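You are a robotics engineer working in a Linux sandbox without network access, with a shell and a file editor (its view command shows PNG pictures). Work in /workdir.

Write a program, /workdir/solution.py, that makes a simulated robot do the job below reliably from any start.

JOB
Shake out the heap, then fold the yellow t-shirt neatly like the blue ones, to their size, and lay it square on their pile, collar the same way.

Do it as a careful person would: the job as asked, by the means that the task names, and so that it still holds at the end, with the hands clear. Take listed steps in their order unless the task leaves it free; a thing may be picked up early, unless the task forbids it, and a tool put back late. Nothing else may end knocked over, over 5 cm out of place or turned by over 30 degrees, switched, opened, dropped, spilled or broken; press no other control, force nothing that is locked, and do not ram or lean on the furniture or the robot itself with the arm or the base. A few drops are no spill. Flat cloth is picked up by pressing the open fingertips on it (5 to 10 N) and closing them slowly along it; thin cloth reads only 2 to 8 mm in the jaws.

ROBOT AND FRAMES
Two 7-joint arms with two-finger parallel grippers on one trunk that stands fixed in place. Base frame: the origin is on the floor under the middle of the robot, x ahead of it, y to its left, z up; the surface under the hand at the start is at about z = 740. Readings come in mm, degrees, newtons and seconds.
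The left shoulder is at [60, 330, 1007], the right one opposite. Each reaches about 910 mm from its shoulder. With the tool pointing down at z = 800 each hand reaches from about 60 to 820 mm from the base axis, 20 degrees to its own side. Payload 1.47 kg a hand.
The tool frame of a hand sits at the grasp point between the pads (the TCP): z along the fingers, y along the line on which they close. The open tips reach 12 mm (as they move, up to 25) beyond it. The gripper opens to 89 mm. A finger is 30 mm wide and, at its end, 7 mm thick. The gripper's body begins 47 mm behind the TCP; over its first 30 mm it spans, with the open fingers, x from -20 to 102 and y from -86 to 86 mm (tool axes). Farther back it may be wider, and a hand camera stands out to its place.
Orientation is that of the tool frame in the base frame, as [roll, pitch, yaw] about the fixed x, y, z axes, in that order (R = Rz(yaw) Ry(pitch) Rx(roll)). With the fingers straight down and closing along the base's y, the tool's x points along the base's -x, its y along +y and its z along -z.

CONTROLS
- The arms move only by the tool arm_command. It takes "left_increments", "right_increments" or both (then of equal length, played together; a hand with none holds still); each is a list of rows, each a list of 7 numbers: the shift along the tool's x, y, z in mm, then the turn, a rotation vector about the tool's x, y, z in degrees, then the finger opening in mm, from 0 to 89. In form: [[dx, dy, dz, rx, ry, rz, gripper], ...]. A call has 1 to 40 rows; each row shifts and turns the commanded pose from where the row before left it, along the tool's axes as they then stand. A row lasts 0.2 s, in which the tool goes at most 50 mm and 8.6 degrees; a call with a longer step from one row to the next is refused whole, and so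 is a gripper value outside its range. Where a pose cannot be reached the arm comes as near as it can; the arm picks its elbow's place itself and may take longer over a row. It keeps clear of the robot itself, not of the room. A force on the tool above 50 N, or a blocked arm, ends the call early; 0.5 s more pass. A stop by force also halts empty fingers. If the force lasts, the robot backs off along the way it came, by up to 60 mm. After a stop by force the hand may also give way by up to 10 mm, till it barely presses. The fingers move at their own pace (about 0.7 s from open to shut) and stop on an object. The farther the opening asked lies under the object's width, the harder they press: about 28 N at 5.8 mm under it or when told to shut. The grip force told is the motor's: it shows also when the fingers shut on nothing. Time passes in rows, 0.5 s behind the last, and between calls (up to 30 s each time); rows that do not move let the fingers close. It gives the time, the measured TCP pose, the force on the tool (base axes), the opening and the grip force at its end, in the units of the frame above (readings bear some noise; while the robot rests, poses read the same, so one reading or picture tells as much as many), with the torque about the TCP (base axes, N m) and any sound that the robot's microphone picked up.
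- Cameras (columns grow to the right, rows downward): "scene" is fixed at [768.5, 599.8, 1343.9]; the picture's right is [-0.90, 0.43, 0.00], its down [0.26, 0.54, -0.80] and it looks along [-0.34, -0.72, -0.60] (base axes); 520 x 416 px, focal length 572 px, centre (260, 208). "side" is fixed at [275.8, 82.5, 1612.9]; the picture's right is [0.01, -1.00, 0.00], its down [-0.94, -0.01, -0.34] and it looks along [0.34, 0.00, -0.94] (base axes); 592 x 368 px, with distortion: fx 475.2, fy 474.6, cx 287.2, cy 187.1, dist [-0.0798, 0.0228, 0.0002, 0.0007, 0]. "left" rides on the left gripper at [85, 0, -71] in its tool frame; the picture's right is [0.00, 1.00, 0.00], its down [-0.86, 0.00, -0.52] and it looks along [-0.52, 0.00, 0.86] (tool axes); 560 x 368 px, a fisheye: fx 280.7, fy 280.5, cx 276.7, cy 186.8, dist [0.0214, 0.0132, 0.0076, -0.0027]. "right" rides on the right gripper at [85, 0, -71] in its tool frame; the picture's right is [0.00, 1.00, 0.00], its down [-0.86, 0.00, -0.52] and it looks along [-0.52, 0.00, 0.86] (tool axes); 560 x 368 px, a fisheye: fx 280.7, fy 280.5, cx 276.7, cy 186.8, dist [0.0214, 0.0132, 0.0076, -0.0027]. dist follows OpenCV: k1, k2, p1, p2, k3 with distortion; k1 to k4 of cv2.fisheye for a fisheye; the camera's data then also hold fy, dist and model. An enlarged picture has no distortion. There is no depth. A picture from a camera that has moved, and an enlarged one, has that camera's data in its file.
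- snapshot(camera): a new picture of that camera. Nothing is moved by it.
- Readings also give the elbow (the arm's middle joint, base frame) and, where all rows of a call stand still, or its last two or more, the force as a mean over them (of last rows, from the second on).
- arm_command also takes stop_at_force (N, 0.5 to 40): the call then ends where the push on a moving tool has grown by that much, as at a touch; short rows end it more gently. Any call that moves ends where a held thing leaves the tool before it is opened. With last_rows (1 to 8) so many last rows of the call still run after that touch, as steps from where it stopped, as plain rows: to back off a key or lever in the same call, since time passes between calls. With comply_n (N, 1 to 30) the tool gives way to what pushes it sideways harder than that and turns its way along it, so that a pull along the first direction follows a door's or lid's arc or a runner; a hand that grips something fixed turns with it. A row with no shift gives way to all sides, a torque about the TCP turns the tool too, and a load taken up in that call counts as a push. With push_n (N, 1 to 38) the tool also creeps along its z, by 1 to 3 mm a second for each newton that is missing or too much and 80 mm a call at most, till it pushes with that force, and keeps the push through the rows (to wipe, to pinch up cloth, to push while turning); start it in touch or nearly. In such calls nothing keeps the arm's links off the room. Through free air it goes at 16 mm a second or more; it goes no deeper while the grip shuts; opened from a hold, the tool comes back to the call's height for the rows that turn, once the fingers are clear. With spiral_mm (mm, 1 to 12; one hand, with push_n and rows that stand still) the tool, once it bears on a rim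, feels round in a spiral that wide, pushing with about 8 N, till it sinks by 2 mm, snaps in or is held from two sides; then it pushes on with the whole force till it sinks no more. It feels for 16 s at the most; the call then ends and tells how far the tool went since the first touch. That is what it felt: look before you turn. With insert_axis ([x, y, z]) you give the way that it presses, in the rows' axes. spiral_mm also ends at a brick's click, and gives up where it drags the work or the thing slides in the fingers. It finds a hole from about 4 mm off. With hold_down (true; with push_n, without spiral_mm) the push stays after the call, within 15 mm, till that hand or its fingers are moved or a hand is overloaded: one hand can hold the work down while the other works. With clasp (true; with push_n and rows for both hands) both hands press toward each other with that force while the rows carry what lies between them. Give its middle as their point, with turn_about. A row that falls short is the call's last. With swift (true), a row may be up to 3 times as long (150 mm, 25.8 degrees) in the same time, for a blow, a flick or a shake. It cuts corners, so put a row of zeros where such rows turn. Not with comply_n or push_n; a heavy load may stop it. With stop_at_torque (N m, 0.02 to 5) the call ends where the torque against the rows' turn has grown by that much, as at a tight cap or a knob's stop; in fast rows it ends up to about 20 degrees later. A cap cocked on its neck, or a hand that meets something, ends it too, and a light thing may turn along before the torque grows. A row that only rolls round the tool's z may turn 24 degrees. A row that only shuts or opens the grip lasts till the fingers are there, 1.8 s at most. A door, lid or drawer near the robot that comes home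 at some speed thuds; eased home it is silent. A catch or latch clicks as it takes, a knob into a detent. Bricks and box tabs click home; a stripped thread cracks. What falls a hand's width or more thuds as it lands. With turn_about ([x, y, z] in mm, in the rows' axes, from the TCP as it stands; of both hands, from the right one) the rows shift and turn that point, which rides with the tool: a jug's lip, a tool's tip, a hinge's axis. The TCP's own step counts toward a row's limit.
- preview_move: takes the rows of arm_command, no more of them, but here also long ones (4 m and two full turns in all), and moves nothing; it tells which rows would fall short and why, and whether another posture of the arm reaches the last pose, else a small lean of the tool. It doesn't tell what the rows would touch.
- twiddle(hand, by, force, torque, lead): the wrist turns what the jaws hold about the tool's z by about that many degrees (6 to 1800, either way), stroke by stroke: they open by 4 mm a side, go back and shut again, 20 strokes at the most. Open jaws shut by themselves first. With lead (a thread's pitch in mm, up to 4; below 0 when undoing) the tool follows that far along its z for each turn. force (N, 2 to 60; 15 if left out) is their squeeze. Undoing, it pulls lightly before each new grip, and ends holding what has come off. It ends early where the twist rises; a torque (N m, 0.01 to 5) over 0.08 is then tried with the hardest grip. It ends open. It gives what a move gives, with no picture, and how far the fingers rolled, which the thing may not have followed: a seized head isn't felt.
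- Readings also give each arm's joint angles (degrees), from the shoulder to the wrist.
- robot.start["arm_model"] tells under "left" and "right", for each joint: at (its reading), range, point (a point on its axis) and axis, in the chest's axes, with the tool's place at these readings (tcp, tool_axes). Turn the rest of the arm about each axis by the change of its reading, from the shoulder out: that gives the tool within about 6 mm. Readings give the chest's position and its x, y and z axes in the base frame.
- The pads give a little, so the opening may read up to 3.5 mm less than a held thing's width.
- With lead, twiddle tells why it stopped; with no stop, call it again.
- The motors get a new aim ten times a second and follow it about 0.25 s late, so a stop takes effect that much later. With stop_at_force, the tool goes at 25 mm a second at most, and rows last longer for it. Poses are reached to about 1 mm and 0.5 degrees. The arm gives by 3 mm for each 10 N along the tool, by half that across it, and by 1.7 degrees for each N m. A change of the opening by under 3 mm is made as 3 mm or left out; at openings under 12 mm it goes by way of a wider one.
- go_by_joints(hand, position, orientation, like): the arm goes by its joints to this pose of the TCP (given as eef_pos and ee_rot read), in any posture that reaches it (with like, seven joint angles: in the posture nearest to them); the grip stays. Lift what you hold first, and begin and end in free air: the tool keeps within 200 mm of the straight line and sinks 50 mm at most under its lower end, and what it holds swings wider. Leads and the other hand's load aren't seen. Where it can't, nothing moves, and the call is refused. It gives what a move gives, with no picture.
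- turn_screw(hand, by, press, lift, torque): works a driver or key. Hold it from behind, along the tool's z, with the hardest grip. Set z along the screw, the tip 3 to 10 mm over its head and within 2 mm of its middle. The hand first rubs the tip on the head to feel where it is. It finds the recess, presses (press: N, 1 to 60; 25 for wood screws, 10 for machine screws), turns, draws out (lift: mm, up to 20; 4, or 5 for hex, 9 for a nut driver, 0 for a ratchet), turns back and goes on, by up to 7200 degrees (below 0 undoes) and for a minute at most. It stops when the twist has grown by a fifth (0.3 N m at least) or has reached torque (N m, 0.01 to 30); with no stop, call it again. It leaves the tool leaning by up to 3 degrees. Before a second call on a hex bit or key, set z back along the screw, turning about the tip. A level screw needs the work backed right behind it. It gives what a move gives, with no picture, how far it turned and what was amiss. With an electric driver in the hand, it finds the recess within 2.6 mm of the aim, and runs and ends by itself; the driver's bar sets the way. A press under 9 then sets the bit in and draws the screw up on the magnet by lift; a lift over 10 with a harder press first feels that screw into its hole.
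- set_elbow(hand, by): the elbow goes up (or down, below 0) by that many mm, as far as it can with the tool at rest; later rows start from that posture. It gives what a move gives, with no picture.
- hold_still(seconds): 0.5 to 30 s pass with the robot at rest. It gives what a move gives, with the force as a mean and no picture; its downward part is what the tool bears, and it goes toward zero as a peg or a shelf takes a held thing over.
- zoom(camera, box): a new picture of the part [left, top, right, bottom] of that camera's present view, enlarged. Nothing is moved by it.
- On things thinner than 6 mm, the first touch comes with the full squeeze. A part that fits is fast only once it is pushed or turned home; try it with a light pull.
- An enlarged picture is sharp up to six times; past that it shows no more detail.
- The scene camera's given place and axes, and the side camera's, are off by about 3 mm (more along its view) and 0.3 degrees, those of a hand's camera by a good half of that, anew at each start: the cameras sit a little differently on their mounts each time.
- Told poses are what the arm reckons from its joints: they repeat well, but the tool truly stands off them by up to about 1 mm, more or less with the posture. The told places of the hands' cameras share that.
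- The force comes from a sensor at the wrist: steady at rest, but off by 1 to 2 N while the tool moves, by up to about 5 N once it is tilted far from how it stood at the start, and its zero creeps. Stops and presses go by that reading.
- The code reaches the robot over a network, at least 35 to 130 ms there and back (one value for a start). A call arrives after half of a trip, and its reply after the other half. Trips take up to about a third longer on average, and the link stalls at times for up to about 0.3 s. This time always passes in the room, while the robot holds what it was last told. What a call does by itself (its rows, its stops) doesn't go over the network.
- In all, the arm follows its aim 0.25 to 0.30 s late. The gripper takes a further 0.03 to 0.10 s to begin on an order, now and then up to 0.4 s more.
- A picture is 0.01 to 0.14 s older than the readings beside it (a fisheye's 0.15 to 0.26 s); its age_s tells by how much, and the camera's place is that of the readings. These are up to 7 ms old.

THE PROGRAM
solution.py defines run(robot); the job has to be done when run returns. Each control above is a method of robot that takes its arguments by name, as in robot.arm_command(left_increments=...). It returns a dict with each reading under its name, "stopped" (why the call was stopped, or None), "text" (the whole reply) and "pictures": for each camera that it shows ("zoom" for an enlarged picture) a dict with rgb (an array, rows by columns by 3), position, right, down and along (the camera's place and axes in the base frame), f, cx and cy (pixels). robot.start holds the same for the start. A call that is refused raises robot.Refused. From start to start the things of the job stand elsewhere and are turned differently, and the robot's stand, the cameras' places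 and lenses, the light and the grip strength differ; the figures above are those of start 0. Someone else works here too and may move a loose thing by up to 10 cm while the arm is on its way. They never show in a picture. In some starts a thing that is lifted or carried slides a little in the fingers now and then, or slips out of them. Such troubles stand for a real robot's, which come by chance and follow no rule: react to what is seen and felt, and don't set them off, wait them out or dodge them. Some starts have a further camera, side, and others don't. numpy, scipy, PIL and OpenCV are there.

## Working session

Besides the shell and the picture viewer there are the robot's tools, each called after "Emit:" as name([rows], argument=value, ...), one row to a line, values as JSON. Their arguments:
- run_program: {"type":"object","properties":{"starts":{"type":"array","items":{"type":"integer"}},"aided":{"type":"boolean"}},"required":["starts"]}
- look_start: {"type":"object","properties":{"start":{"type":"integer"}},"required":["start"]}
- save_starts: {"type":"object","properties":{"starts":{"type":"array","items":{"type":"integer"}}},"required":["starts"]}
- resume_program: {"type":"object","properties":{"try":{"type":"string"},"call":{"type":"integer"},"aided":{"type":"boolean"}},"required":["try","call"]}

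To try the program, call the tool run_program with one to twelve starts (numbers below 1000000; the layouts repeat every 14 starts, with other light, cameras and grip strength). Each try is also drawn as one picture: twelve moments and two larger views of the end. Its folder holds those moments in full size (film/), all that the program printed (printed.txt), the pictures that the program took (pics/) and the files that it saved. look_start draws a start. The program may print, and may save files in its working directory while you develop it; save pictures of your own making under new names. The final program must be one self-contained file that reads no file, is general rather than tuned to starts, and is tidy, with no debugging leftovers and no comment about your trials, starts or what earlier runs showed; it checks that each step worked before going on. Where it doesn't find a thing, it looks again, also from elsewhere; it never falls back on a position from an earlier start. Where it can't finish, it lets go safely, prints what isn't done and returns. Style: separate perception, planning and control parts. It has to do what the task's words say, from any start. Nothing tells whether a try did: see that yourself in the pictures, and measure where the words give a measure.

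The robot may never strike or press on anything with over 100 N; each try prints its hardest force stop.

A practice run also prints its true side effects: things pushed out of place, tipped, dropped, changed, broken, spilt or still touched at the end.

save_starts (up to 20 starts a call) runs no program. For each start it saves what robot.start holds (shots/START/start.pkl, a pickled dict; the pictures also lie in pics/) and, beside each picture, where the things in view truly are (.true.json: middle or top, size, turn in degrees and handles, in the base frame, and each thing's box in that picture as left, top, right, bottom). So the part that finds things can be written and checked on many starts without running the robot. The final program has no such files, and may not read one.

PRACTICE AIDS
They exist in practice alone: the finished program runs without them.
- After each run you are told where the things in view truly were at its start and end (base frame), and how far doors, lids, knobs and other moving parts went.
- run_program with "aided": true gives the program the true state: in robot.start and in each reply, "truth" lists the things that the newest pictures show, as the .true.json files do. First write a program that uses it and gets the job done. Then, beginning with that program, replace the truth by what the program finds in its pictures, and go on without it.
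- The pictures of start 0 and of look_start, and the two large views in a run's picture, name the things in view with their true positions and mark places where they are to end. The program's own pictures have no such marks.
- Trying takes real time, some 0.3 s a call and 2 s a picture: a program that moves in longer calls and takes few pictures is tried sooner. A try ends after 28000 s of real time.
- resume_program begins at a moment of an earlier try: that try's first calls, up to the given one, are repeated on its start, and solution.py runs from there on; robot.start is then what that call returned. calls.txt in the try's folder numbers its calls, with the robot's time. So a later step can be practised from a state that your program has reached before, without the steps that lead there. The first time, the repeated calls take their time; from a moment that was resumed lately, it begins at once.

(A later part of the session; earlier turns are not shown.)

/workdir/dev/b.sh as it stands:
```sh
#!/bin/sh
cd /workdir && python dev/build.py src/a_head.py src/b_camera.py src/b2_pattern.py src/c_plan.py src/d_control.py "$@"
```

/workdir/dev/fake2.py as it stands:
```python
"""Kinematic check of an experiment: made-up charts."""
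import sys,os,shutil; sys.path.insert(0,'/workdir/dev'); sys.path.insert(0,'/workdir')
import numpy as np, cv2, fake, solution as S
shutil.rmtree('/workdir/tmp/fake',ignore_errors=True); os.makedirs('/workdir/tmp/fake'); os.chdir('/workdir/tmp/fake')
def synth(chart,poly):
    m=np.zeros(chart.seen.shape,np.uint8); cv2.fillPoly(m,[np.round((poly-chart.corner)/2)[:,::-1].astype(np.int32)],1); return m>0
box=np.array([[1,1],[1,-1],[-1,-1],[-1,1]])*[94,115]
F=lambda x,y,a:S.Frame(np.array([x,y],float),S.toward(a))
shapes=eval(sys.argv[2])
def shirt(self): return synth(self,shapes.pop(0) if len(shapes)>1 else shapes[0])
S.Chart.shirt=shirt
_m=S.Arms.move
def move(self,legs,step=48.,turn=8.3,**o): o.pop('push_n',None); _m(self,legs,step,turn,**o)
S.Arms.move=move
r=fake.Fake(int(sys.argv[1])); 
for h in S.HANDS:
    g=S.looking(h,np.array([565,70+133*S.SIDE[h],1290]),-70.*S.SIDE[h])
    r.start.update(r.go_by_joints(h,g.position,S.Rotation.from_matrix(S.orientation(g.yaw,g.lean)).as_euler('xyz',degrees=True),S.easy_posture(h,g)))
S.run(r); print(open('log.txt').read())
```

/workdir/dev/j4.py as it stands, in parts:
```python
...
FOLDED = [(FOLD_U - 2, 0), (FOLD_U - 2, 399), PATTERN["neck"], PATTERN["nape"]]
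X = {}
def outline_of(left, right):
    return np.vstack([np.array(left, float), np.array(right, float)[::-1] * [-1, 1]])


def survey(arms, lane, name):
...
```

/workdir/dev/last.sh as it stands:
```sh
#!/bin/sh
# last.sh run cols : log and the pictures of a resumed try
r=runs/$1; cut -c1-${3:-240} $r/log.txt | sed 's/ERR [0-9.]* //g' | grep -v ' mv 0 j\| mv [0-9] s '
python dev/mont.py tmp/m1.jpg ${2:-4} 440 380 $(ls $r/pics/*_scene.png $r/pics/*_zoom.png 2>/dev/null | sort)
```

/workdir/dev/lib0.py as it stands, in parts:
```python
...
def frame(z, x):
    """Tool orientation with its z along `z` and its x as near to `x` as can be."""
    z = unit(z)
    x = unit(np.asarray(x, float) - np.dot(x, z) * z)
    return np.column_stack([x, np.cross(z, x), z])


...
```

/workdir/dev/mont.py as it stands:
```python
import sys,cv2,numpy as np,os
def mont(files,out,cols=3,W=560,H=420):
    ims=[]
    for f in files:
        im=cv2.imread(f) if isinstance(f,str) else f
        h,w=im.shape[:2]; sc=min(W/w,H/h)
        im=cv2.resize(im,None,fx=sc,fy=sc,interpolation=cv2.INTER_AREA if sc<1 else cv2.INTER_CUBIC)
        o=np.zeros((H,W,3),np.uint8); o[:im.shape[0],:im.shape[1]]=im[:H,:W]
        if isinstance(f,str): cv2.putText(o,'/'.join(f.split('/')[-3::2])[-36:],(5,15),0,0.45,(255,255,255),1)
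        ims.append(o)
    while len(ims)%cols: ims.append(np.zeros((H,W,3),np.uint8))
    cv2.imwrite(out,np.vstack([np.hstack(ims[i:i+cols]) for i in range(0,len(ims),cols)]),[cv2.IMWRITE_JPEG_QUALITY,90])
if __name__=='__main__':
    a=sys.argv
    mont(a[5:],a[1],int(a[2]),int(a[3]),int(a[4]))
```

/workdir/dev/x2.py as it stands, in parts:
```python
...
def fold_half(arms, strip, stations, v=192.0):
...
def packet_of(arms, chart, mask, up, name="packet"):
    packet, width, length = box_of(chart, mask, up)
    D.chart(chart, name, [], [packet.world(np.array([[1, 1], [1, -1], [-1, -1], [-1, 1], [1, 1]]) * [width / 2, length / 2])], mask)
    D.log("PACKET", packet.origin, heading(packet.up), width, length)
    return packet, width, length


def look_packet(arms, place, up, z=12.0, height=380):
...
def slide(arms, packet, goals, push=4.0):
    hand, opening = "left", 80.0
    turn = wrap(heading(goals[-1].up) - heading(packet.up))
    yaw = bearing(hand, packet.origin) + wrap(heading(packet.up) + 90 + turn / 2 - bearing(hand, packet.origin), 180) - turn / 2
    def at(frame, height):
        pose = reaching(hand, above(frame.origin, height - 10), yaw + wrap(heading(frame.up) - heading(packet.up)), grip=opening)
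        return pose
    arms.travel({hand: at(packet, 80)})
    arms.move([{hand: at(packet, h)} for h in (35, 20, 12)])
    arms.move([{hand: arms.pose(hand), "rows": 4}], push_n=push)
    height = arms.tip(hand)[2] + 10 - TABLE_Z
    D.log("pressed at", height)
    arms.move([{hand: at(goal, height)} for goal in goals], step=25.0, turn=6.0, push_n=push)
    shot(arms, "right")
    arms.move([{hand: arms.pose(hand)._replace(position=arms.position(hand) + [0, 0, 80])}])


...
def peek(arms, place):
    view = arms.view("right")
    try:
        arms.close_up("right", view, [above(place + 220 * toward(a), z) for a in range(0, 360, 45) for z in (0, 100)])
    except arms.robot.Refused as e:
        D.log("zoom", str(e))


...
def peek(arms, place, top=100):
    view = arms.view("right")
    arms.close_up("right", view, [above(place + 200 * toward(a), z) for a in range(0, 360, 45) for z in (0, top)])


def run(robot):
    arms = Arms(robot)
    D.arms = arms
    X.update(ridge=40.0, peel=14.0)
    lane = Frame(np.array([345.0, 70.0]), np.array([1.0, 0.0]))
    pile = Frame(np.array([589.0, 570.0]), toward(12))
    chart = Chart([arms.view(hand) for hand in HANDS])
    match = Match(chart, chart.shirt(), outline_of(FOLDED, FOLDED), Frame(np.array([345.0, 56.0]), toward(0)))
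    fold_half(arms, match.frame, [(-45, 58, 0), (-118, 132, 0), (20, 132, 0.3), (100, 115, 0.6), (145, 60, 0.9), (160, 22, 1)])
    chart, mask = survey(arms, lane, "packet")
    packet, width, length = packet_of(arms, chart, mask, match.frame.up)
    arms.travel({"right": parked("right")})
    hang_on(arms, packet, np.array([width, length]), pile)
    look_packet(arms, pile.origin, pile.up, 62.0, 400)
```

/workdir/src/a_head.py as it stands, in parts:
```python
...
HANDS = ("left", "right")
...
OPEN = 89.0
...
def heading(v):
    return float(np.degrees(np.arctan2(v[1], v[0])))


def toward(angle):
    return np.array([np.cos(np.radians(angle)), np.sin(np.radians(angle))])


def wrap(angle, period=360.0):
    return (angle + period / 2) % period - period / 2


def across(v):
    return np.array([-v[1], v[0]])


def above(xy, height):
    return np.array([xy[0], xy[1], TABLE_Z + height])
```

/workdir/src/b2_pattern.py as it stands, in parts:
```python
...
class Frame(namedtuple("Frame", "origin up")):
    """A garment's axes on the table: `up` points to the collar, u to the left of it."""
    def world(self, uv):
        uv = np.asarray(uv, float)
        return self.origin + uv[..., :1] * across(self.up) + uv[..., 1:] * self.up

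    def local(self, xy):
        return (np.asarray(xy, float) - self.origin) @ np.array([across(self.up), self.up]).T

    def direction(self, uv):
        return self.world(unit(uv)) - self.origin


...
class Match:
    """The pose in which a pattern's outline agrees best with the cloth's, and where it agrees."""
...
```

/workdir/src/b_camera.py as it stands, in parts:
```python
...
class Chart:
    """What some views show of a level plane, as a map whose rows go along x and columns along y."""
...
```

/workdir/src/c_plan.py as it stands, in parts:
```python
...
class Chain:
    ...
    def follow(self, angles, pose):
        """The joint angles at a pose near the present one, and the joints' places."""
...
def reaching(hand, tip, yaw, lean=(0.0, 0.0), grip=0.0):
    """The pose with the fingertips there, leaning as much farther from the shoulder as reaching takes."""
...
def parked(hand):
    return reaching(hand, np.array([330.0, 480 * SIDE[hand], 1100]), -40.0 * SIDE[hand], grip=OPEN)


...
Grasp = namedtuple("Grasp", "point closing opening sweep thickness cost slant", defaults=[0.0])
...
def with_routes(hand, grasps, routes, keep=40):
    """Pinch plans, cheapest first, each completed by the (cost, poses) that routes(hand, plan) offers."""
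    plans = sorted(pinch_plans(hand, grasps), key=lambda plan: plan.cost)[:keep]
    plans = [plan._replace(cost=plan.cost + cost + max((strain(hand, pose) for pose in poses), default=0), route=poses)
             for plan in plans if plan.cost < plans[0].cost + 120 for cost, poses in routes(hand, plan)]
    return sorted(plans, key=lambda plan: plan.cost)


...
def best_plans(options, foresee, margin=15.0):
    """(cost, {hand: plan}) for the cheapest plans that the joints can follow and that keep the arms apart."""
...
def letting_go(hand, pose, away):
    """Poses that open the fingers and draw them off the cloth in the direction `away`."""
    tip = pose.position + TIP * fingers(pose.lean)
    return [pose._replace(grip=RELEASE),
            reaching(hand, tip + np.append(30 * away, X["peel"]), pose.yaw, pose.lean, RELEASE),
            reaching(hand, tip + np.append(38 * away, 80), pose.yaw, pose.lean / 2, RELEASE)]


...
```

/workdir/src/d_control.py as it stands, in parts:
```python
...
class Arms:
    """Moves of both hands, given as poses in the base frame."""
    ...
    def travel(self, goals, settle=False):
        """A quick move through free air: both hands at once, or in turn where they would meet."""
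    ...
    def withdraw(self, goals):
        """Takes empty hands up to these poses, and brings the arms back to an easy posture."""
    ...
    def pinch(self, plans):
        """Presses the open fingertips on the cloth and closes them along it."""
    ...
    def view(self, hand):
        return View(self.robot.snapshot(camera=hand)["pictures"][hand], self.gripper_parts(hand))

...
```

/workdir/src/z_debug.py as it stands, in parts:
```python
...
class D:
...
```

View /workdir/tmp/m1.jpg

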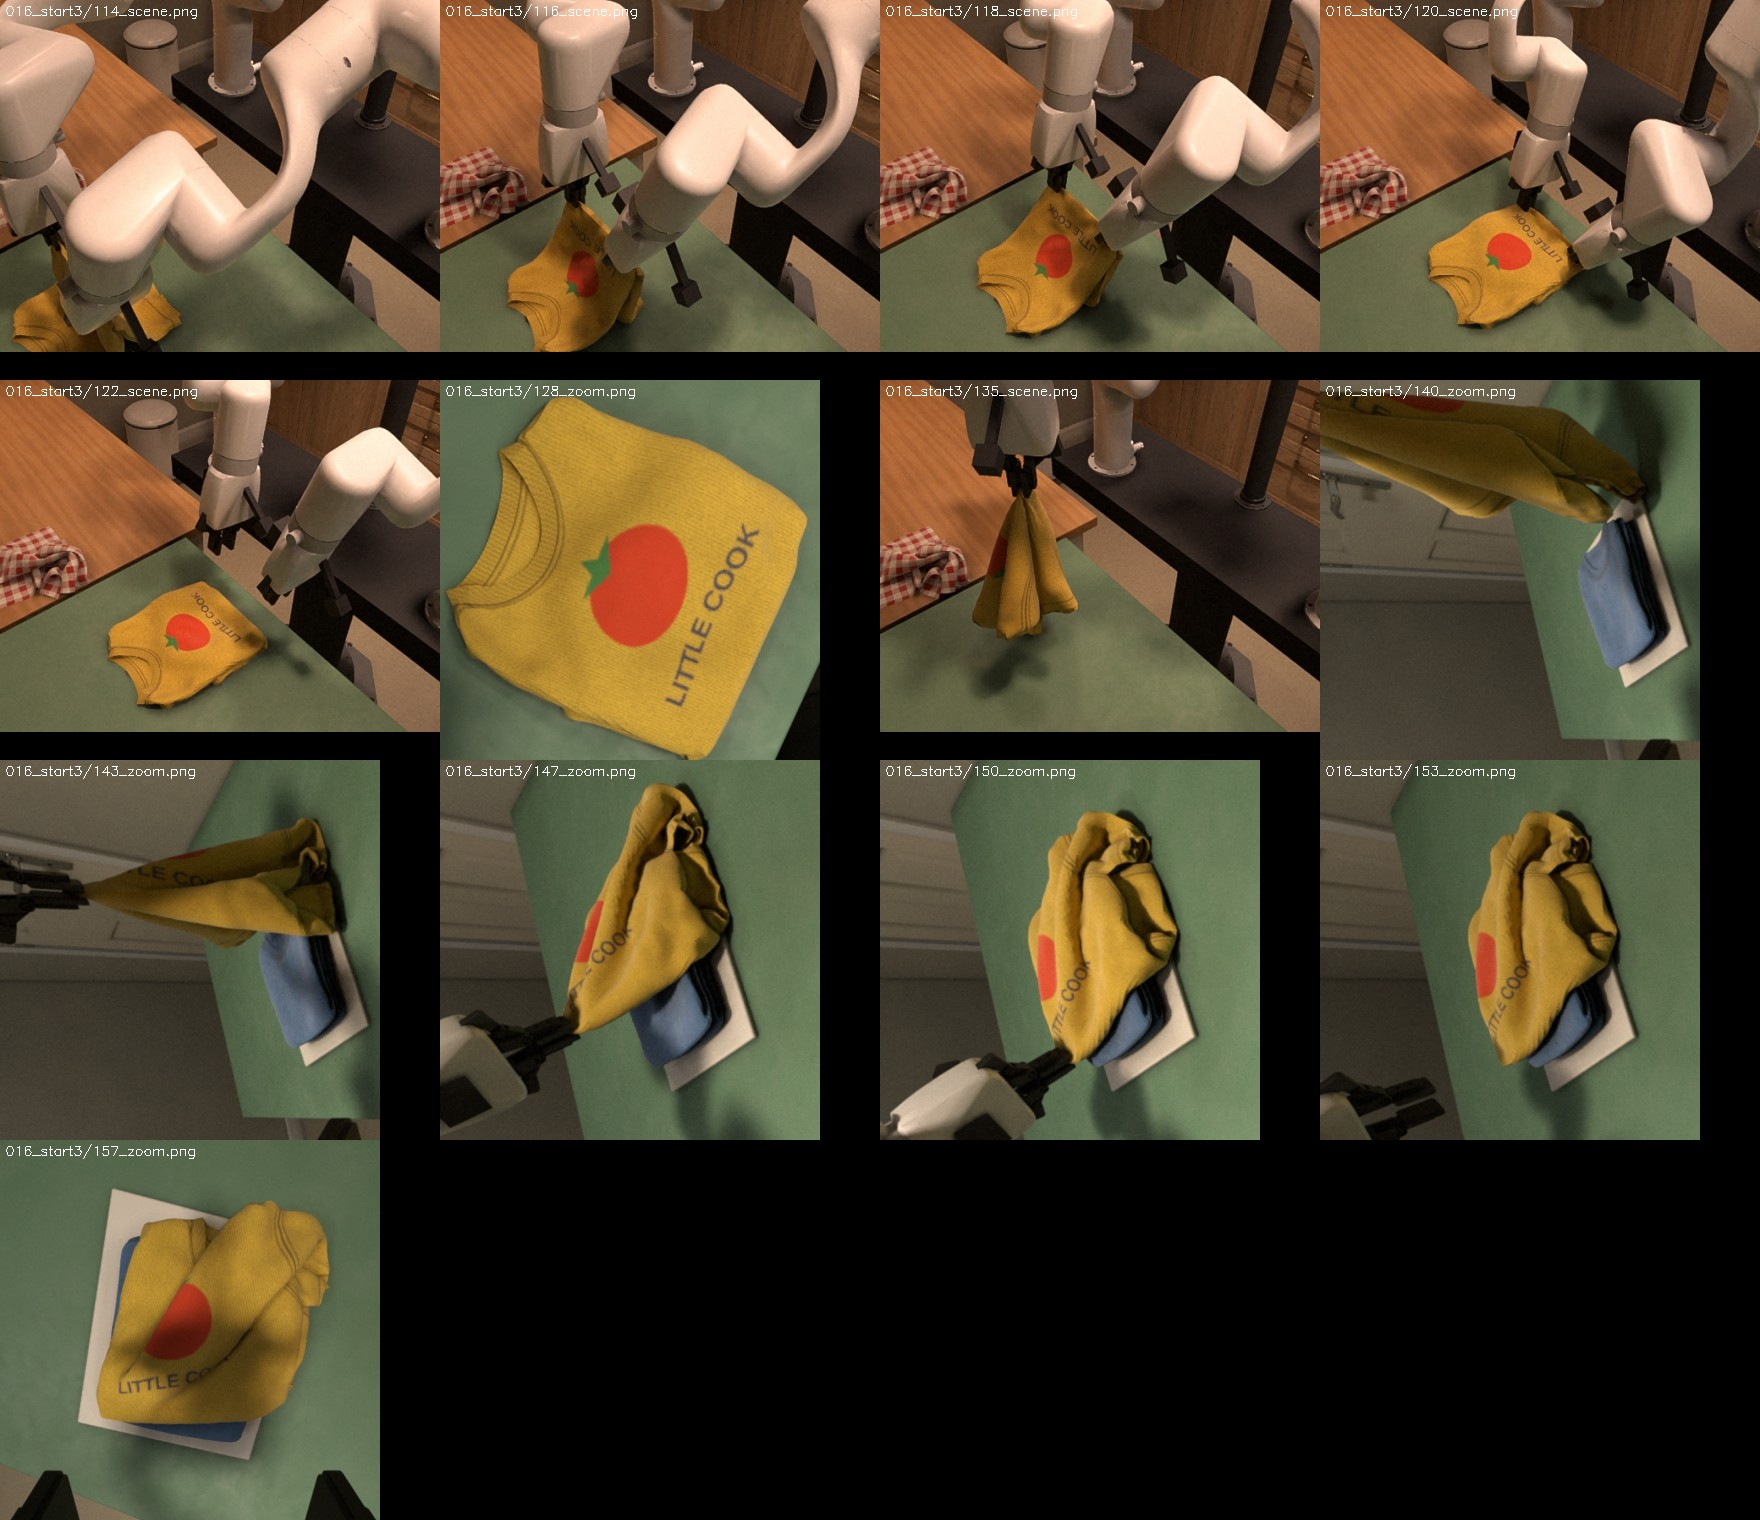

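```bash
cd /workdir && python - <<'E'
s=open('dev/x2.py').read()
s=s[:s.index('def run(robot)')]
s+='''
def side_drag(arms, packet, size, pile, v=0.0, lift=92.0, depth=32.0, tilts=(30, 20, 10)):
    hand = "left"
    grip = np.array([size[0] / 2 - depth, v])
    inward, back = -across(packet.up), -across(pile.up)
    grasps = [Grasp(packet.world(grip), inward, depth + 16, 1.0, 9.0, 0.0, 8.0)]
    turn = wrap(heading(pile.up) - heading(packet.up))
    goal = pile.world(grip + [12, 0])

    def routes(hand, plan):
        p, yaw = plan.grasp.point, plan.shut.yaw
        for tilt in tilts:
            poses = [reaching(hand, above(p, 50), yaw, plan.shut.lean)]
            poses += [reaching(hand, above(p + share * (goal - p), rise), yaw + turn, tilt * back)
                      for share, rise in ((0.04, lift), (0.3, lift), (0.55, lift), (0.8, 90), (1, 88), (1, 76))]
            yield 30 - tilt, poses + letting_go(hand, poses[-1], -back)
    cost, plans = best_plans({hand: with_routes(hand, grasps, routes)}, arms.foresee)
    D.plans("side drag", cost, plans)
    route = plans[hand].route
    arms.pinch(plans)
    cuts = [0, 2, 3, 4, 7, 10]
    for a, b in zip(cuts, cuts[1:]):
        arms.follow({hand: route[a:b]}, step=32.0)
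        peek(arms, pile.world((-80, 0)))


def watch(arms, pile):
    place = np.array([300.0, 40.0])
    way = heading(pile.origin - place)
    arms.withdraw({"right": reaching("right", above(place, 230), way - 90, 17 * toward(way - 90) + 38 * toward(way), OPEN)})


def run(robot):
    arms = Arms(robot)
    D.arms = arms
    X.update(ridge=40.0, peel=14.0)
    lane = Frame(np.array([345.0, 70.0]), np.array([1.0, 0.0]))
    pile = Frame(np.array([589.0, 570.0]), toward(12))
    chart = Chart([arms.view(hand) for hand in HANDS])
    match = Match(chart, chart.shirt(), outline_of(FOLDED, FOLDED), Frame(np.array([345.0, 56.0]), toward(0)))
    fold_half(arms, match.frame, [(-50, 70, 0), (-150, 172, 0), (-85, 150, 0.3), (-15, 100, 0.6), (35, 50, 0.9), (55, 22, 1)])
    chart, mask = survey(arms, lane, "packet")
    packet, width, length = packet_of(arms, chart, mask, match.frame.up)
    arms.travel({"right": parked("right")})
    goal = Frame(pile.world((-245, 0)), pile.up)
    slide(arms, packet, [goal], 6.0)
    packet, width, length = look_packet(arms, goal.origin, goal.up)
    watch(arms, pile)
    side_drag(arms, packet, np.array([width, length]), pile)
    look_packet(arms, pile.origin, pile.up, 62.0, 400)
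'''
open('dev/x3.py','w').write(s)
E
dev/b.sh dev/j4.py dev/x3.py && python dev/fake2.py 3 "[F(345,56,0).world(S.whole(S.FOLDED)),F(580,56,0).world(box),F(640,330,12).world(box)]" | cut -c1-150 | tail -22; sed -i 's/{3:-240}/{3:-300}/' dev/last.sh
```

```text
  26.9     4s   mv 4  L [580,56,767] y -90 l [0,0] g 80 F [0,0,0] 
  26.9     4s pressed at 12
  29.8     4s   mv 12  L [640,330,767] y -78 l [0,0] g 80 F [0,0,0] 
  30.7     4s   mv 2  L [640,330,847] y -78 l [0,0] g 80 F [0,0,0] 
  32.7     4s   mv 0 j L [579,330,1027] y 0 l [17,0] g 80 F [0,0,0] 
  33.6     4s   mv 2 s L [579,330,1027] y 0 l [17,0] g 89 F [0,0,0] 
  33.6     4s PACKET [640,330] 12.09 190 230
  35.6     4s   mv 0 j R [287,30,989] y -29 l [33,25] g 89 F [0,0,0] 
  36.5     4s   mv 2 s R [287,30,989] y -29 l [33,25] g 89 F [0,0,0] 
  36.5     4s PLAN side drag 0 left at [627,391] closing -78 sweep 1 open 48 yaw 12 lean [2,-8] cost 0 end lean [6,-29]
  37.6     4s   mv 3 s L [619,426,832] y 12 l [2,-8] g 48 F [0,0,0] 
  38.7     4s   mv 3  L [621,418,773] y 12 l [2,-8] g 48 F [0,0,0] 
  40.8     4s   mv 8  L [626,395,773] y 12 l [2,-8] g 2.4 F [0,0,0] 
  42.3     4s   mv 5  L [622,414,854] y 12 l [6,-29] g 2.4 F [0,0,0] 
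  43.4     4s   mv 3  L [608,479,854] y 12 l [6,-29] g 2.4 F [0,0,0] 
  44.5     4s   mv 3  L [595,542,854] y 12 l [6,-29] g 2.4 F [0,0,0] 
  46.2     4s   mv 6  L [571,656,838] y 12 l [6,-29] g 2.4 F [0,0,0] 
  47.9     4s   mv 6  L [564,687,920] y 12 l [3,-15] g 24 F [0,0,0] 
  49.9     4s   mv 0 j L [534,545,1047] y 24 l [15,7] g 24 F [0,0,0] 
  50.8     4s   mv 2 s L [534,545,1047] y 24 l [15,7] g 89 F [0,0,0] 
  50.8     5s PACKET [640,330] 12.09 190 230
```

Emit:
resume_program(try="014_start3", call=82, aided=true)

```text
start 3: the program ran to its end; ended at 223 s after 56 calls; force stops 0; side effects: none; picture: runs/017_start3/film.png
truly, at the start (base frame, mm): yellow t-shirt middle [555.0, 148.0, 775.0], its own corners (two of the hem, then the upper outer ends) [[562.0, 192.0, 741.0], [582.0, 142.0, 742.0], [564.0, 32.0, 741.0], [497.0, 188.0, 741.0]], the middle of its top edge [554.0, 118.0, 796.0], 18% lying open; folded blue t-shirt middle [589.0, 570.0, 779.0], turned -78.0 degrees; folded blue t-shirt middle [600.0, 582.0, 758.0], turned -80.0 degrees; white laundry board middle [594.0, 575.0, 744.0], turned -79.0 degrees; napkin middle [619.0, -275.0, 753.0], its own corners [[577.0, -243.0, 741.0], [625.0, -181.0, 743.0], [789.0, -253.0, 741.0], [544.0, -397.0, 741.0]], 41% lying open
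truly, at the end (base frame, mm): yellow t-shirt middle [584.0, 559.0, 796.0], its own corners (two of the hem, then the upper outer ends) [[609.0, 640.0, 791.0], [657.0, 487.0, 756.0], [626.0, 517.0, 787.0], [639.0, 550.0, 793.0]], the middle of its top edge [684.0, 580.0, 791.0], 31% lying open; folded blue t-shirt middle [583.0, 607.0, 779.0], turned -81.0 degrees; folded blue t-shirt middle [597.0, 599.0, 758.0], turned -82.0 degrees; white laundry board middle [594.0, 575.0, 744.0], turned -79.0 degrees
```

```bash
cd /workdir && dev/last.sh 017_start3
```

```text
 159.3     8s costs [35]
 159.3     8s PLAN half 35 left at [556,124] closing 0 sweep 1 open 40 yaw 90 lean [0,-20] cost 27 end lean [18,-32]
 159.3     8s PLAN half 35 right at [555,-15.66] closing 0 sweep 1 open 40 yaw 90 lean [0,0] cost 8.4 end lean [18,0]
 167.0    19s   mv 3  L [536,132,778] y 90 l [0,-20] g 40 F [0.1,0,0.3] R [536,-12.8,775] y 90 l [0,0] g 40 F [0.8,-0.3,0.1]  | [[347,105,742],[349,7,742],[682,90,741],[677,39,745]] [760,56,748] 0.53 768
 169.2    38s   mv 8 p L [557,128,772] y 90 l [0,-20] g 3.2 F [-2.3,-0.2,7.3] R [556,-11.5,769] y 90 l [0,0] g 7.6 F [-1.9,0,7.9]  | [[378,113,742],[379,7,742],[682,90,741],[677,39,746]] [760,56,748] 0.5 769 BLUE [[589,570,12]]
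 171.4    81s   mv 8  L [706,135,930] y 90 l [0,-20] g 2.8 F [-0.2,-0.3,-0.2] R [701,-22,931] y 90 l [8,3] g 4 F [0.4,0.1,-0.4]  | [[658,120,742],[660,2,742],[678,71,755],[697,42,756]] [778,53,753] 0.2 922
 172.7   103s   mv 3  L [637,137,909] y 90 l [5,-24] g 2.8 F [0,-0.1,-0.1] R [637,-19.4,910] y 89 l [5,0] g 4 F [0.4,0.2,0.1]  | [[657,119,742],[659,2,742],[671,71,741],[691,44,747]] [773,57,752] 0.22 903
 174.1   139s   mv 3  L [566,139,858] y 90 l [11,-27] g 2.8 F [0,0,-0.1] R [564,-18.3,860] y 90 l [11,-1] g 4 F [0.2,0.2,0]  | [[647,119,741],[653,1,741],[671,72,741],[686,44,747]] [757,57,745] 0.28 854 BLUE [[589,570,12],[600,582,10]]
 175.7   178s   mv 5  L [494,140,779] y 90 l [18,-32] g 2.8 F [0,-0.2,0.6] R [491,-18.2,781] y 89 l [18,-1] g 4 F [0.5,0.4,0.3]  | [[619,119,741],[630,-3,743],[633,72,743],[647,40,749]] [709,56,743] 0.31 780
 177.9   194s   mv 6  L [459,135,861] y 90 l [9,-16] g 24 F [-0.4,0,-0.1] R [458,-17.9,862] y 90 l [9,0] g 24 F [0.6,-0.6,-0.1]  | [[619,119,741],[630,-3,742],[634,72,743],[648,41,749]] [710,55,745] 0.32 780
 185.3   209s PACKET [599,57] -3.37 208 231
 189.7   220s   mv 3  L [601,57,768] y -93 l [0,0] g 80 F [-0.2,-0.1,0.6]  | [[619,119,741],[630,-3,741],[635,72,741],[647,43,743]] [711,55,744] 0.32 780
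 191.0   233s   mv 4 p L [600,57,763] y -93 l [0,0] g 80 F [0.2,-0.3,2.5]  | [[619,119,741],[630,-3,741],[635,73,741],[647,43,742]] [712,55,744] 0.32 780
 191.0   233s pressed at 8.1
 194.0   257s   mv 12 p L [640,328,760] y -78 l [0,0] g 81 F [-0.4,-1.8,5.7]  | [[641,387,741],[682,274,741],[666,350,741],[686,327,742]] [747,354,745] 0.32 779
 195.2   266s   mv 2  L [639,330,838] y -78 l [0,0] g 80 F [-0.1,0.2,0.4]  | [[640,388,741],[682,274,741],[667,350,741],[686,327,744]] [746,355,745] 0.32 779
 198.4   274s PACKET [638,326] 14.04 213 232
 204.1   280s PLAN side drag 0 left at [620,398] closing -76 sweep 1 open 48 yaw 14 lean [2,-8] cost 0 end lean [6,-29]
 207.3   305s   mv 3  L [615,426,773] y 14 l [2,-8] g 48 F [-0.3,0.5,2.3]  | [[640,388,741],[683,274,741],[669,350,741],[688,326,744]] [748,353,744] 0.32 776
 209.4   338s   mv 8 p L [621,405,775] y 14 l [2,-7] g 7.6 F [-1.5,1.8,7.4]  | [[642,384,741],[683,274,741],[670,350,741],[690,324,744]] [750,352,743] 0.31 777
 211.8   365s   mv 5  L [615,419,849] y 12 l [6,-29] g 7.2 F [-0.2,0,-0.1]  | [[647,423,784],[679,292,741],[668,371,744],[686,346,749]] [725,380,746] 0.27 844
 213.2   386s   mv 3  L [603,485,849] y 12 l [6,-29] g 7.2 F [-0.2,0.1,-0.2]  | [[635,476,787],[665,357,741],[655,436,742],[672,412,749]] [710,442,747] 0.26 844
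 214.7   405s   mv 3  L [590,550,849] y 12 l [6,-29] g 7.2 F [-0.2,0,-0.1]  | [[628,531,791],[660,411,742],[645,487,762],[663,458,765]] [700,493,769] 0.27 844
 216.6   435s   mv 6  L [568,665,834] y 12 l [6,-29] g 7.2 F [-0.1,0.1,0.9]  | [[609,641,791],[657,486,759],[626,517,788],[638,552,792]] [684,581,791] 0.3 829 BLUE [[583,607,9],[597,599,8]]
 219.4   453s   mv 6  L [562,697,915] y 12 l [3,-15] g 24 F [-0.2,0.5,0.2]  | [[609,640,791],[657,487,756],[626,517,787],[639,550,793]] [684,580,791] 0.31 830
 222.9   462s PACKET [587,565] 13.67 211 210
```

View /workdir/tmp/m1.jpg

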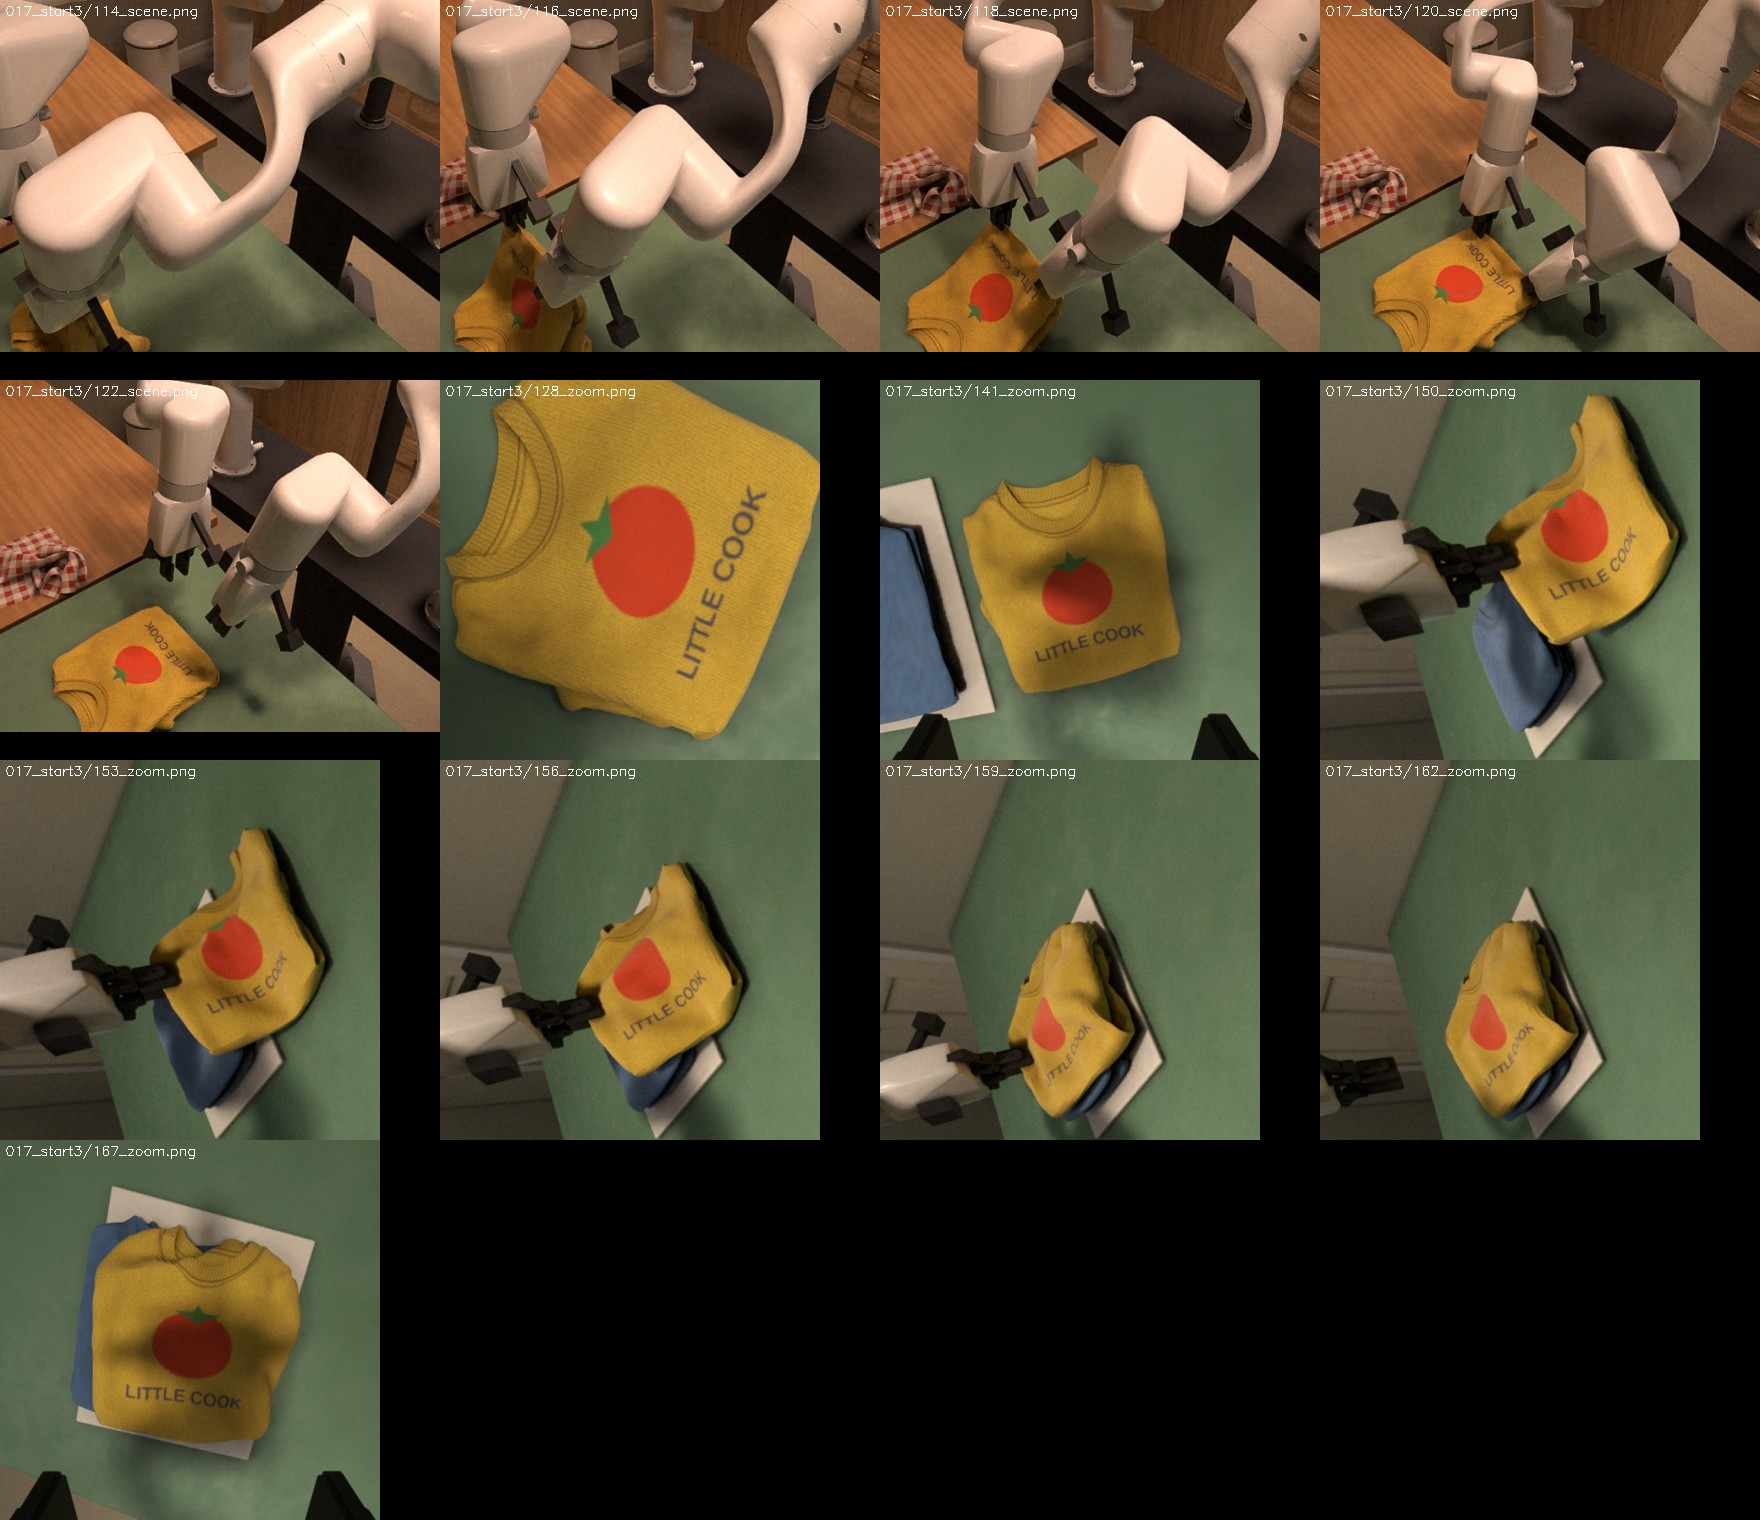

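```bash
cd /workdir && python - <<'E'
s=open('dev/x3.py').read()
s=s[:s.index('def run(robot)')]
s+='''
def fold_drag(arms, packet, size, pile, lift=88.0, depth=30.0, tilts=(30, 20, 10), step=48.0):
    hand = "left"
    grip = np.array([0, depth - size[1] / 2])
    inward, back = packet.up, pile.up
    grasps = [Grasp(packet.world(grip), inward, depth + 12, 1.0, 6.0, 0.0, 4.0)]
    turn = wrap(heading(pile.up) - heading(packet.up))
    goal = pile.world(grip + [0, -10])

    def routes(hand, plan):
        p, yaw = plan.grasp.point, plan.shut.yaw
        for tilt in tilts:
            poses = [reaching(hand, above(p, 50), yaw, plan.shut.lean)]
            poses += [reaching(hand, above(p + share * (goal - p), rise), yaw + turn, tilt * back)
                      for share, rise in ((0.04, lift), (0.35, lift), (0.6, lift), (0.8, 90), (1, 88), (1, 74))]
            yield 30 - tilt, poses + letting_go(hand, poses[-1], -back)
    cost, plans = best_plans({hand: with_routes(hand, grasps, routes)}, arms.foresee)
    D.plans("fold drag", cost, plans)
    route = plans[hand].route
    arms.pinch(plans)
    cuts = [0, 2, 3, 4, 5, 6, 7, 10]
    for a, b in zip(cuts, cuts[1:]):
        arms.follow({hand: route[a:b]}, step=step if b < 8 else 30.0)
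        if b != 7:
            peek(arms, pile.world((0, 80)))


def shifted(frame, uv):
    return Frame(frame.world(uv), frame.up)


def run(robot):
    arms = Arms(robot)
    D.arms = arms
    X.update(ridge=40.0, peel=14.0)
    lane = Frame(np.array([345.0, 70.0]), np.array([1.0, 0.0]))
    pile = Frame(np.array([589.0, 570.0]), toward(12))
    chart = Chart([arms.view(hand) for hand in HANDS])
    match = Match(chart, chart.shirt(), outline_of(FOLDED, FOLDED), Frame(np.array([345.0, 56.0]), toward(0)))
    fold_half(arms, match.frame, [(-48, 65, 0), (-135, 150, 0), (-50, 140, 0.3), (25, 100, 0.6), (70, 50, 0.9), (90, 22, 1)])
    chart, mask = survey(arms, lane, "packet")
    packet, width, length = packet_of(arms, chart, mask, match.frame.up)
    arms.travel({"right": parked("right")})
    slide(arms, shifted(packet, (0, -40)), [shifted(pile, (-250, 260)), shifted(pile, (0, 260))], 6.0)
    packet, width, length = look_packet(arms, pile.world((0, 300)), pile.up)
    watch(arms, pile)
    fold_drag(arms, packet, np.array([width, length]), pile)
    look_packet(arms, pile.origin, pile.up, 62.0, 400)
'''
open('dev/x4.py','w').write(s)
E
dev/b.sh dev/j4.py dev/x4.py && python dev/fake2.py 3 "[F(345,56,0).world(S.whole(S.FOLDED)),F(560,56,0).world(box),F(882,632,12).world(box)]" | cut -c1-150 | tail -26
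```

```text
  24.5     7s   mv 4 s L [520,56,835] y -90 l [0,0] g 80 F [0,0,0] 
  25.6     7s   mv 3  L [520,56,767] y -90 l [0,0] g 80 F [0,0,0] 
  26.9     7s   mv 4  L [520,56,767] y -90 l [0,0] g 80 F [0,0,0] 
  26.9     7s pressed at 12
  33.4     7s   mv 30  L [830,619,762] y -78 l [34,13] g 80 F [0,0,0] 
  34.3     7s   mv 2  L [830,619,842] y -78 l [34,13] g 80 F [0,0,0] 
  36.3     7s   mv 0 j L [818,609,1023] y 20 l [36,13] g 80 F [0,0,0] 
  37.2     7s   mv 2 s L [818,609,1023] y 20 l [36,13] g 89 F [0,0,0] 
  37.2     7s PACKET [882,632] 12.09 190 230
  39.2     7s   mv 0 j R [287,30,989] y -29 l [33,25] g 89 F [0,0,0] 
  40.1     7s   mv 2 s R [287,30,989] y -29 l [33,25] g 89 F [0,0,0] 
  40.1     7s PLAN fold drag 694 left at [799,614] closing 12 sweep 1 open 42 yaw 102 lean [2,11] cost 511 end lean [29,6]
  41.6     7s   mv 5 s L [775,595,832] y 102 l [2,11] g 42 F [0,0,0] 
  42.7     7s   mv 3  L [777,607,773] y 102 l [2,11] g 42 F [0,0,0] 
  44.8     7s   mv 8  L [798,611,773] y 102 l [2,11] g 2.4 F [0,0,0] 
  46.5     7s   mv 6  L [774,609,850] y 102 l [29,6] g 2.4 F [0,0,0] 
  47.4     8s   mv 2  L [680,589,850] y 102 l [29,6] g 2.4 F [0,0,0] 
  48.3     8s   mv 2  L [605,573,850] y 102 l [29,6] g 2.4 F [0,0,0] 
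  49.2     8s   mv 2  L [544,560,852] y 102 l [29,6] g 2.4 F [0,0,0] 
  50.1     8s   mv 2  L [484,548,850] y 102 l [29,6] g 2.4 F [0,0,0] 
  50.8     8s   mv 1  L [484,548,836] y 102 l [29,6] g 2.4 F [0,0,0] 
  52.5     8s   mv 6  L [452,541,918] y 102 l [15,3] g 24 F [0,0,0] 
  54.5     8s   mv 0 j L [534,545,1047] y 24 l [15,7] g 24 F [0,0,0] 
  55.4     8s   mv 2 s L [534,545,1047] y 24 l [15,7] g 89 F [0,0,0] 
  55.4     8s PACKET [882,632] 12.09 190 230
```

```bash
cd /workdir && python - <<'E'
s=open('dev/x4.py').read()
s=s[:s.index('def run(robot)')]
s+='''
def corner_drag(arms, packet, size, pile, lift=84.0, depth=40.0, tilts=(30, 20, 10), step=40.0, corner=(1, -1)):
    hand = "left"
    tip = packet.world(np.array(corner) * size / 2)
    inward, back = -packet.direction(corner), -pile.direction(corner)
    grip = packet.local(tip + depth * inward)
    grasps = [Grasp(tip + depth * inward, inward, depth + 10, 1.0, 8.0, 0.0, slant) for slant in (7.0, 12.0)]
    turn = wrap(heading(pile.up) - heading(packet.up))
    goal = pile.world(grip) - 10 * back

    def routes(hand, plan):
        p, yaw = plan.grasp.point, plan.shut.yaw
        for tilt in tilts:
            poses = [reaching(hand, above(p, 45), yaw, plan.shut.lean)]
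            poses += [reaching(hand, above(p + share * (goal - p), rise), yaw + turn * min(1, 3 * share), tilt * back)
                      for share, rise in ((0.04, lift), (0.3, lift), (0.45, lift), (0.6, 88), (0.75, 88), (0.88, 88), (1, 88), (1, 76))]
            yield 30 - tilt, poses + letting_go(hand, poses[-1], -back)
    cost, plans = best_plans({hand: with_routes(hand, grasps, routes)}, arms.foresee)
    D.plans("corner drag", cost, plans)
    route = plans[hand].route
    arms.pinch(plans)
    cuts = [0, 2, 3, 4, 5, 6, 7, 8, 9, 12]
    for a, b in zip(cuts, cuts[1:]):
        arms.follow({hand: route[a:b]}, step=step if b < 10 else 30.0)
        if b in (2, 4, 6, 8, 12):
            peek(arms, pile.world((-50, 50)))


def run(robot):
    arms = Arms(robot)
    D.arms = arms
    X.update(ridge=40.0, peel=14.0)
    lane = Frame(np.array([345.0, 70.0]), np.array([1.0, 0.0]))
    pile = Frame(np.array([589.0, 570.0]), toward(12))
    chart = Chart([arms.view(hand) for hand in HANDS])
    match = Match(chart, chart.shirt(), outline_of(FOLDED, FOLDED), Frame(np.array([345.0, 56.0]), toward(0)))
    fold_half(arms, match.frame, [(-48, 65, 0), (-135, 150, 0), (-50, 140, 0.3), (25, 100, 0.6), (70, 50, 0.9), (90, 22, 1)])
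    chart, mask = survey(arms, lane, "packet")
    packet, width, length = packet_of(arms, chart, mask, match.frame.up)
    arms.travel({"right": parked("right")})
    stage = np.array([-238.0, 265.0])
    slide(arms, shifted(packet, (20, -40)), [shifted(pile, stage + (-10, -140)), shifted(pile, stage + (20, -40))], 6.0)
    packet, width, length = look_packet(arms, pile.world(stage), pile.up)
    watch(arms, pile)
    corner_drag(arms, packet, np.array([width, length]), pile)
    look_packet(arms, pile.origin, pile.up, 62.0, 400)
'''
open('dev/x5.py','w').write(s)
E
dev/b.sh dev/j4.py dev/x5.py && python dev/fake2.py 3 "[F(345,56,0).world(S.whole(S.FOLDED)),F(560,56,0).world(box),F(897,392,12).world(box)]" | cut -c1-150 | tail -26
```

```text
  26.9     6s   mv 4  L [520,76,767] y -90 l [0,0] g 80 F [0,0,0] 
  26.9     6s pressed at 12
  31.4     6s   mv 20  L [844,403,765] y -78 l [24,2] g 80 F [0,0,0] 
  32.3     6s   mv 2  L [844,403,845] y -78 l [24,2] g 80 F [0,0,0] 
  34.3     6s   mv 0 j L [833,387,1025] y 4 l [29,2] g 80 F [0,0,0] 
  35.2     6s   mv 2 s L [833,387,1025] y 4 l [29,2] g 89 F [0,0,0] 
  35.2     6s PACKET [897,392] 12.09 190 232
  37.2     6s   mv 0 j R [287,30,989] y -29 l [33,25] g 89 F [0,0,0] 
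  38.1     6s   mv 2 s R [287,30,989] y -29 l [33,25] g 89 F [0,0,0] 
  38.1     6s PLAN corner drag 4.42 left at [797,439] closing -33 sweep 1 open 50 yaw 57 lean [10,-7] cost 4.42 end lean [25,-16]
  39.4     6s   mv 4 s L [761,462,830] y 57 l [10,-7] g 50 F [0,0,0] 
  40.5     6s   mv 3  L [772,455,771] y 57 l [10,-7] g 50 F [0,0,0] 
  42.6     6s   mv 8  L [793,441,771] y 57 l [10,-7] g 2.4 F [0,0,0] 
  43.9     6s   mv 4  L [774,453,846] y 57 l [25,-16] g 2.4 F [0,0,0] 
  45.0     6s   mv 3  L [692,501,846] y 57 l [25,-16] g 2.4 F [0,0,0] 
  45.9     6s   mv 2  L [644,528,846] y 57 l [25,-16] g 2.4 F [0,0,0] 
  46.8     6s   mv 2  L [597,556,850] y 57 l [25,-16] g 2.4 F [0,0,0] 
  47.7     6s   mv 2  L [549,583,850] y 57 l [25,-16] g 2.4 F [0,0,0] 
  48.6     6s   mv 2  L [508,607,850] y 57 l [25,-16] g 2.4 F [0,0,0] 
  49.5     6s   mv 2  L [470,629,850] y 57 l [25,-16] g 2.4 F [0,0,0] 
  50.2     6s   mv 1  L [470,629,838] y 57 l [25,-16] g 2.4 F [0,0,0] 
  51.9     6s   mv 6  L [443,647,920] y 57 l [13,-8] g 24 F [0,0,0] 
  53.9     6s   mv 0 j L [534,545,1047] y 24 l [15,7] g 24 F [0,0,0] 
  54.8     6s   mv 2 s L [534,545,1047] y 24 l [15,7] g 89 F [0,0,0] 
  54.8     6s PACKET [897,392] 12.09 190 232
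```

```bash
cd /workdir && sed -i 's/wrap(heading(packet.up) + 90 + turn \/ 2 - bearing(hand, packet.origin), 180) - turn \/ 2/wrap(bearing(hand, goals[-1].origin) - turn - bearing(hand, packet.origin), 360)/' dev/x5.py && dev/b.sh dev/j4.py dev/x5.py && python dev/fake2.py 3 "[F(345,56,0).world(S.whole(S.FOLDED)),F(560,56,0).world(box),F(897,392,12).world(box)]" | cut -c1-150 | grep -A3 pressed
```

```text
  26.9     6s pressed at 12
  31.4     6s   mv 20  L [844,403,765] y 5 l [24,2] g 80 F [0,0,0] 
  32.3     6s   mv 2  L [844,403,845] y 5 l [24,2] g 80 F [0,0,0] 
  34.3     6s   mv 0 j L [833,387,1025] y 4 l [29,2] g 80 F [0,0,0] 
```

Emit:
resume_program(try="014_start3", call=82, aided=true)

```text
start 3: the program ran to its end; ended at 234 s after 60 calls; force stops 0; side effects: none; picture: runs/018_start3/film.png
truly, at the start (base frame, mm): yellow t-shirt middle [555.0, 148.0, 775.0], its own corners (two of the hem, then the upper outer ends) [[562.0, 192.0, 741.0], [582.0, 142.0, 742.0], [564.0, 32.0, 741.0], [497.0, 188.0, 741.0]], the middle of its top edge [554.0, 118.0, 796.0], 18% lying open; folded blue t-shirt middle [589.0, 570.0, 779.0], turned -78.0 degrees; folded blue t-shirt middle [600.0, 582.0, 758.0], turned -80.0 degrees; white laundry board middle [594.0, 575.0, 744.0], turned -79.0 degrees; napkin middle [619.0, -275.0, 753.0], its own corners [[577.0, -243.0, 741.0], [625.0, -181.0, 743.0], [789.0, -253.0, 741.0], [544.0, -397.0, 741.0]], 41% lying open
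truly, at the end (base frame, mm): yellow t-shirt middle [576.0, 547.0, 795.0], its own corners (two of the hem, then the upper outer ends) [[643.0, 604.0, 799.0], [643.0, 474.0, 760.0], [629.0, 573.0, 796.0], [621.0, 519.0, 800.0]], the middle of its top edge [696.0, 564.0, 787.0], 31% lying open; folded blue t-shirt middle [571.0, 585.0, 779.0], turned -84.0 degrees; folded blue t-shirt middle [592.0, 588.0, 758.0], turned -83.0 degrees; white laundry board middle [594.0, 575.0, 744.0], turned -79.0 degrees
```

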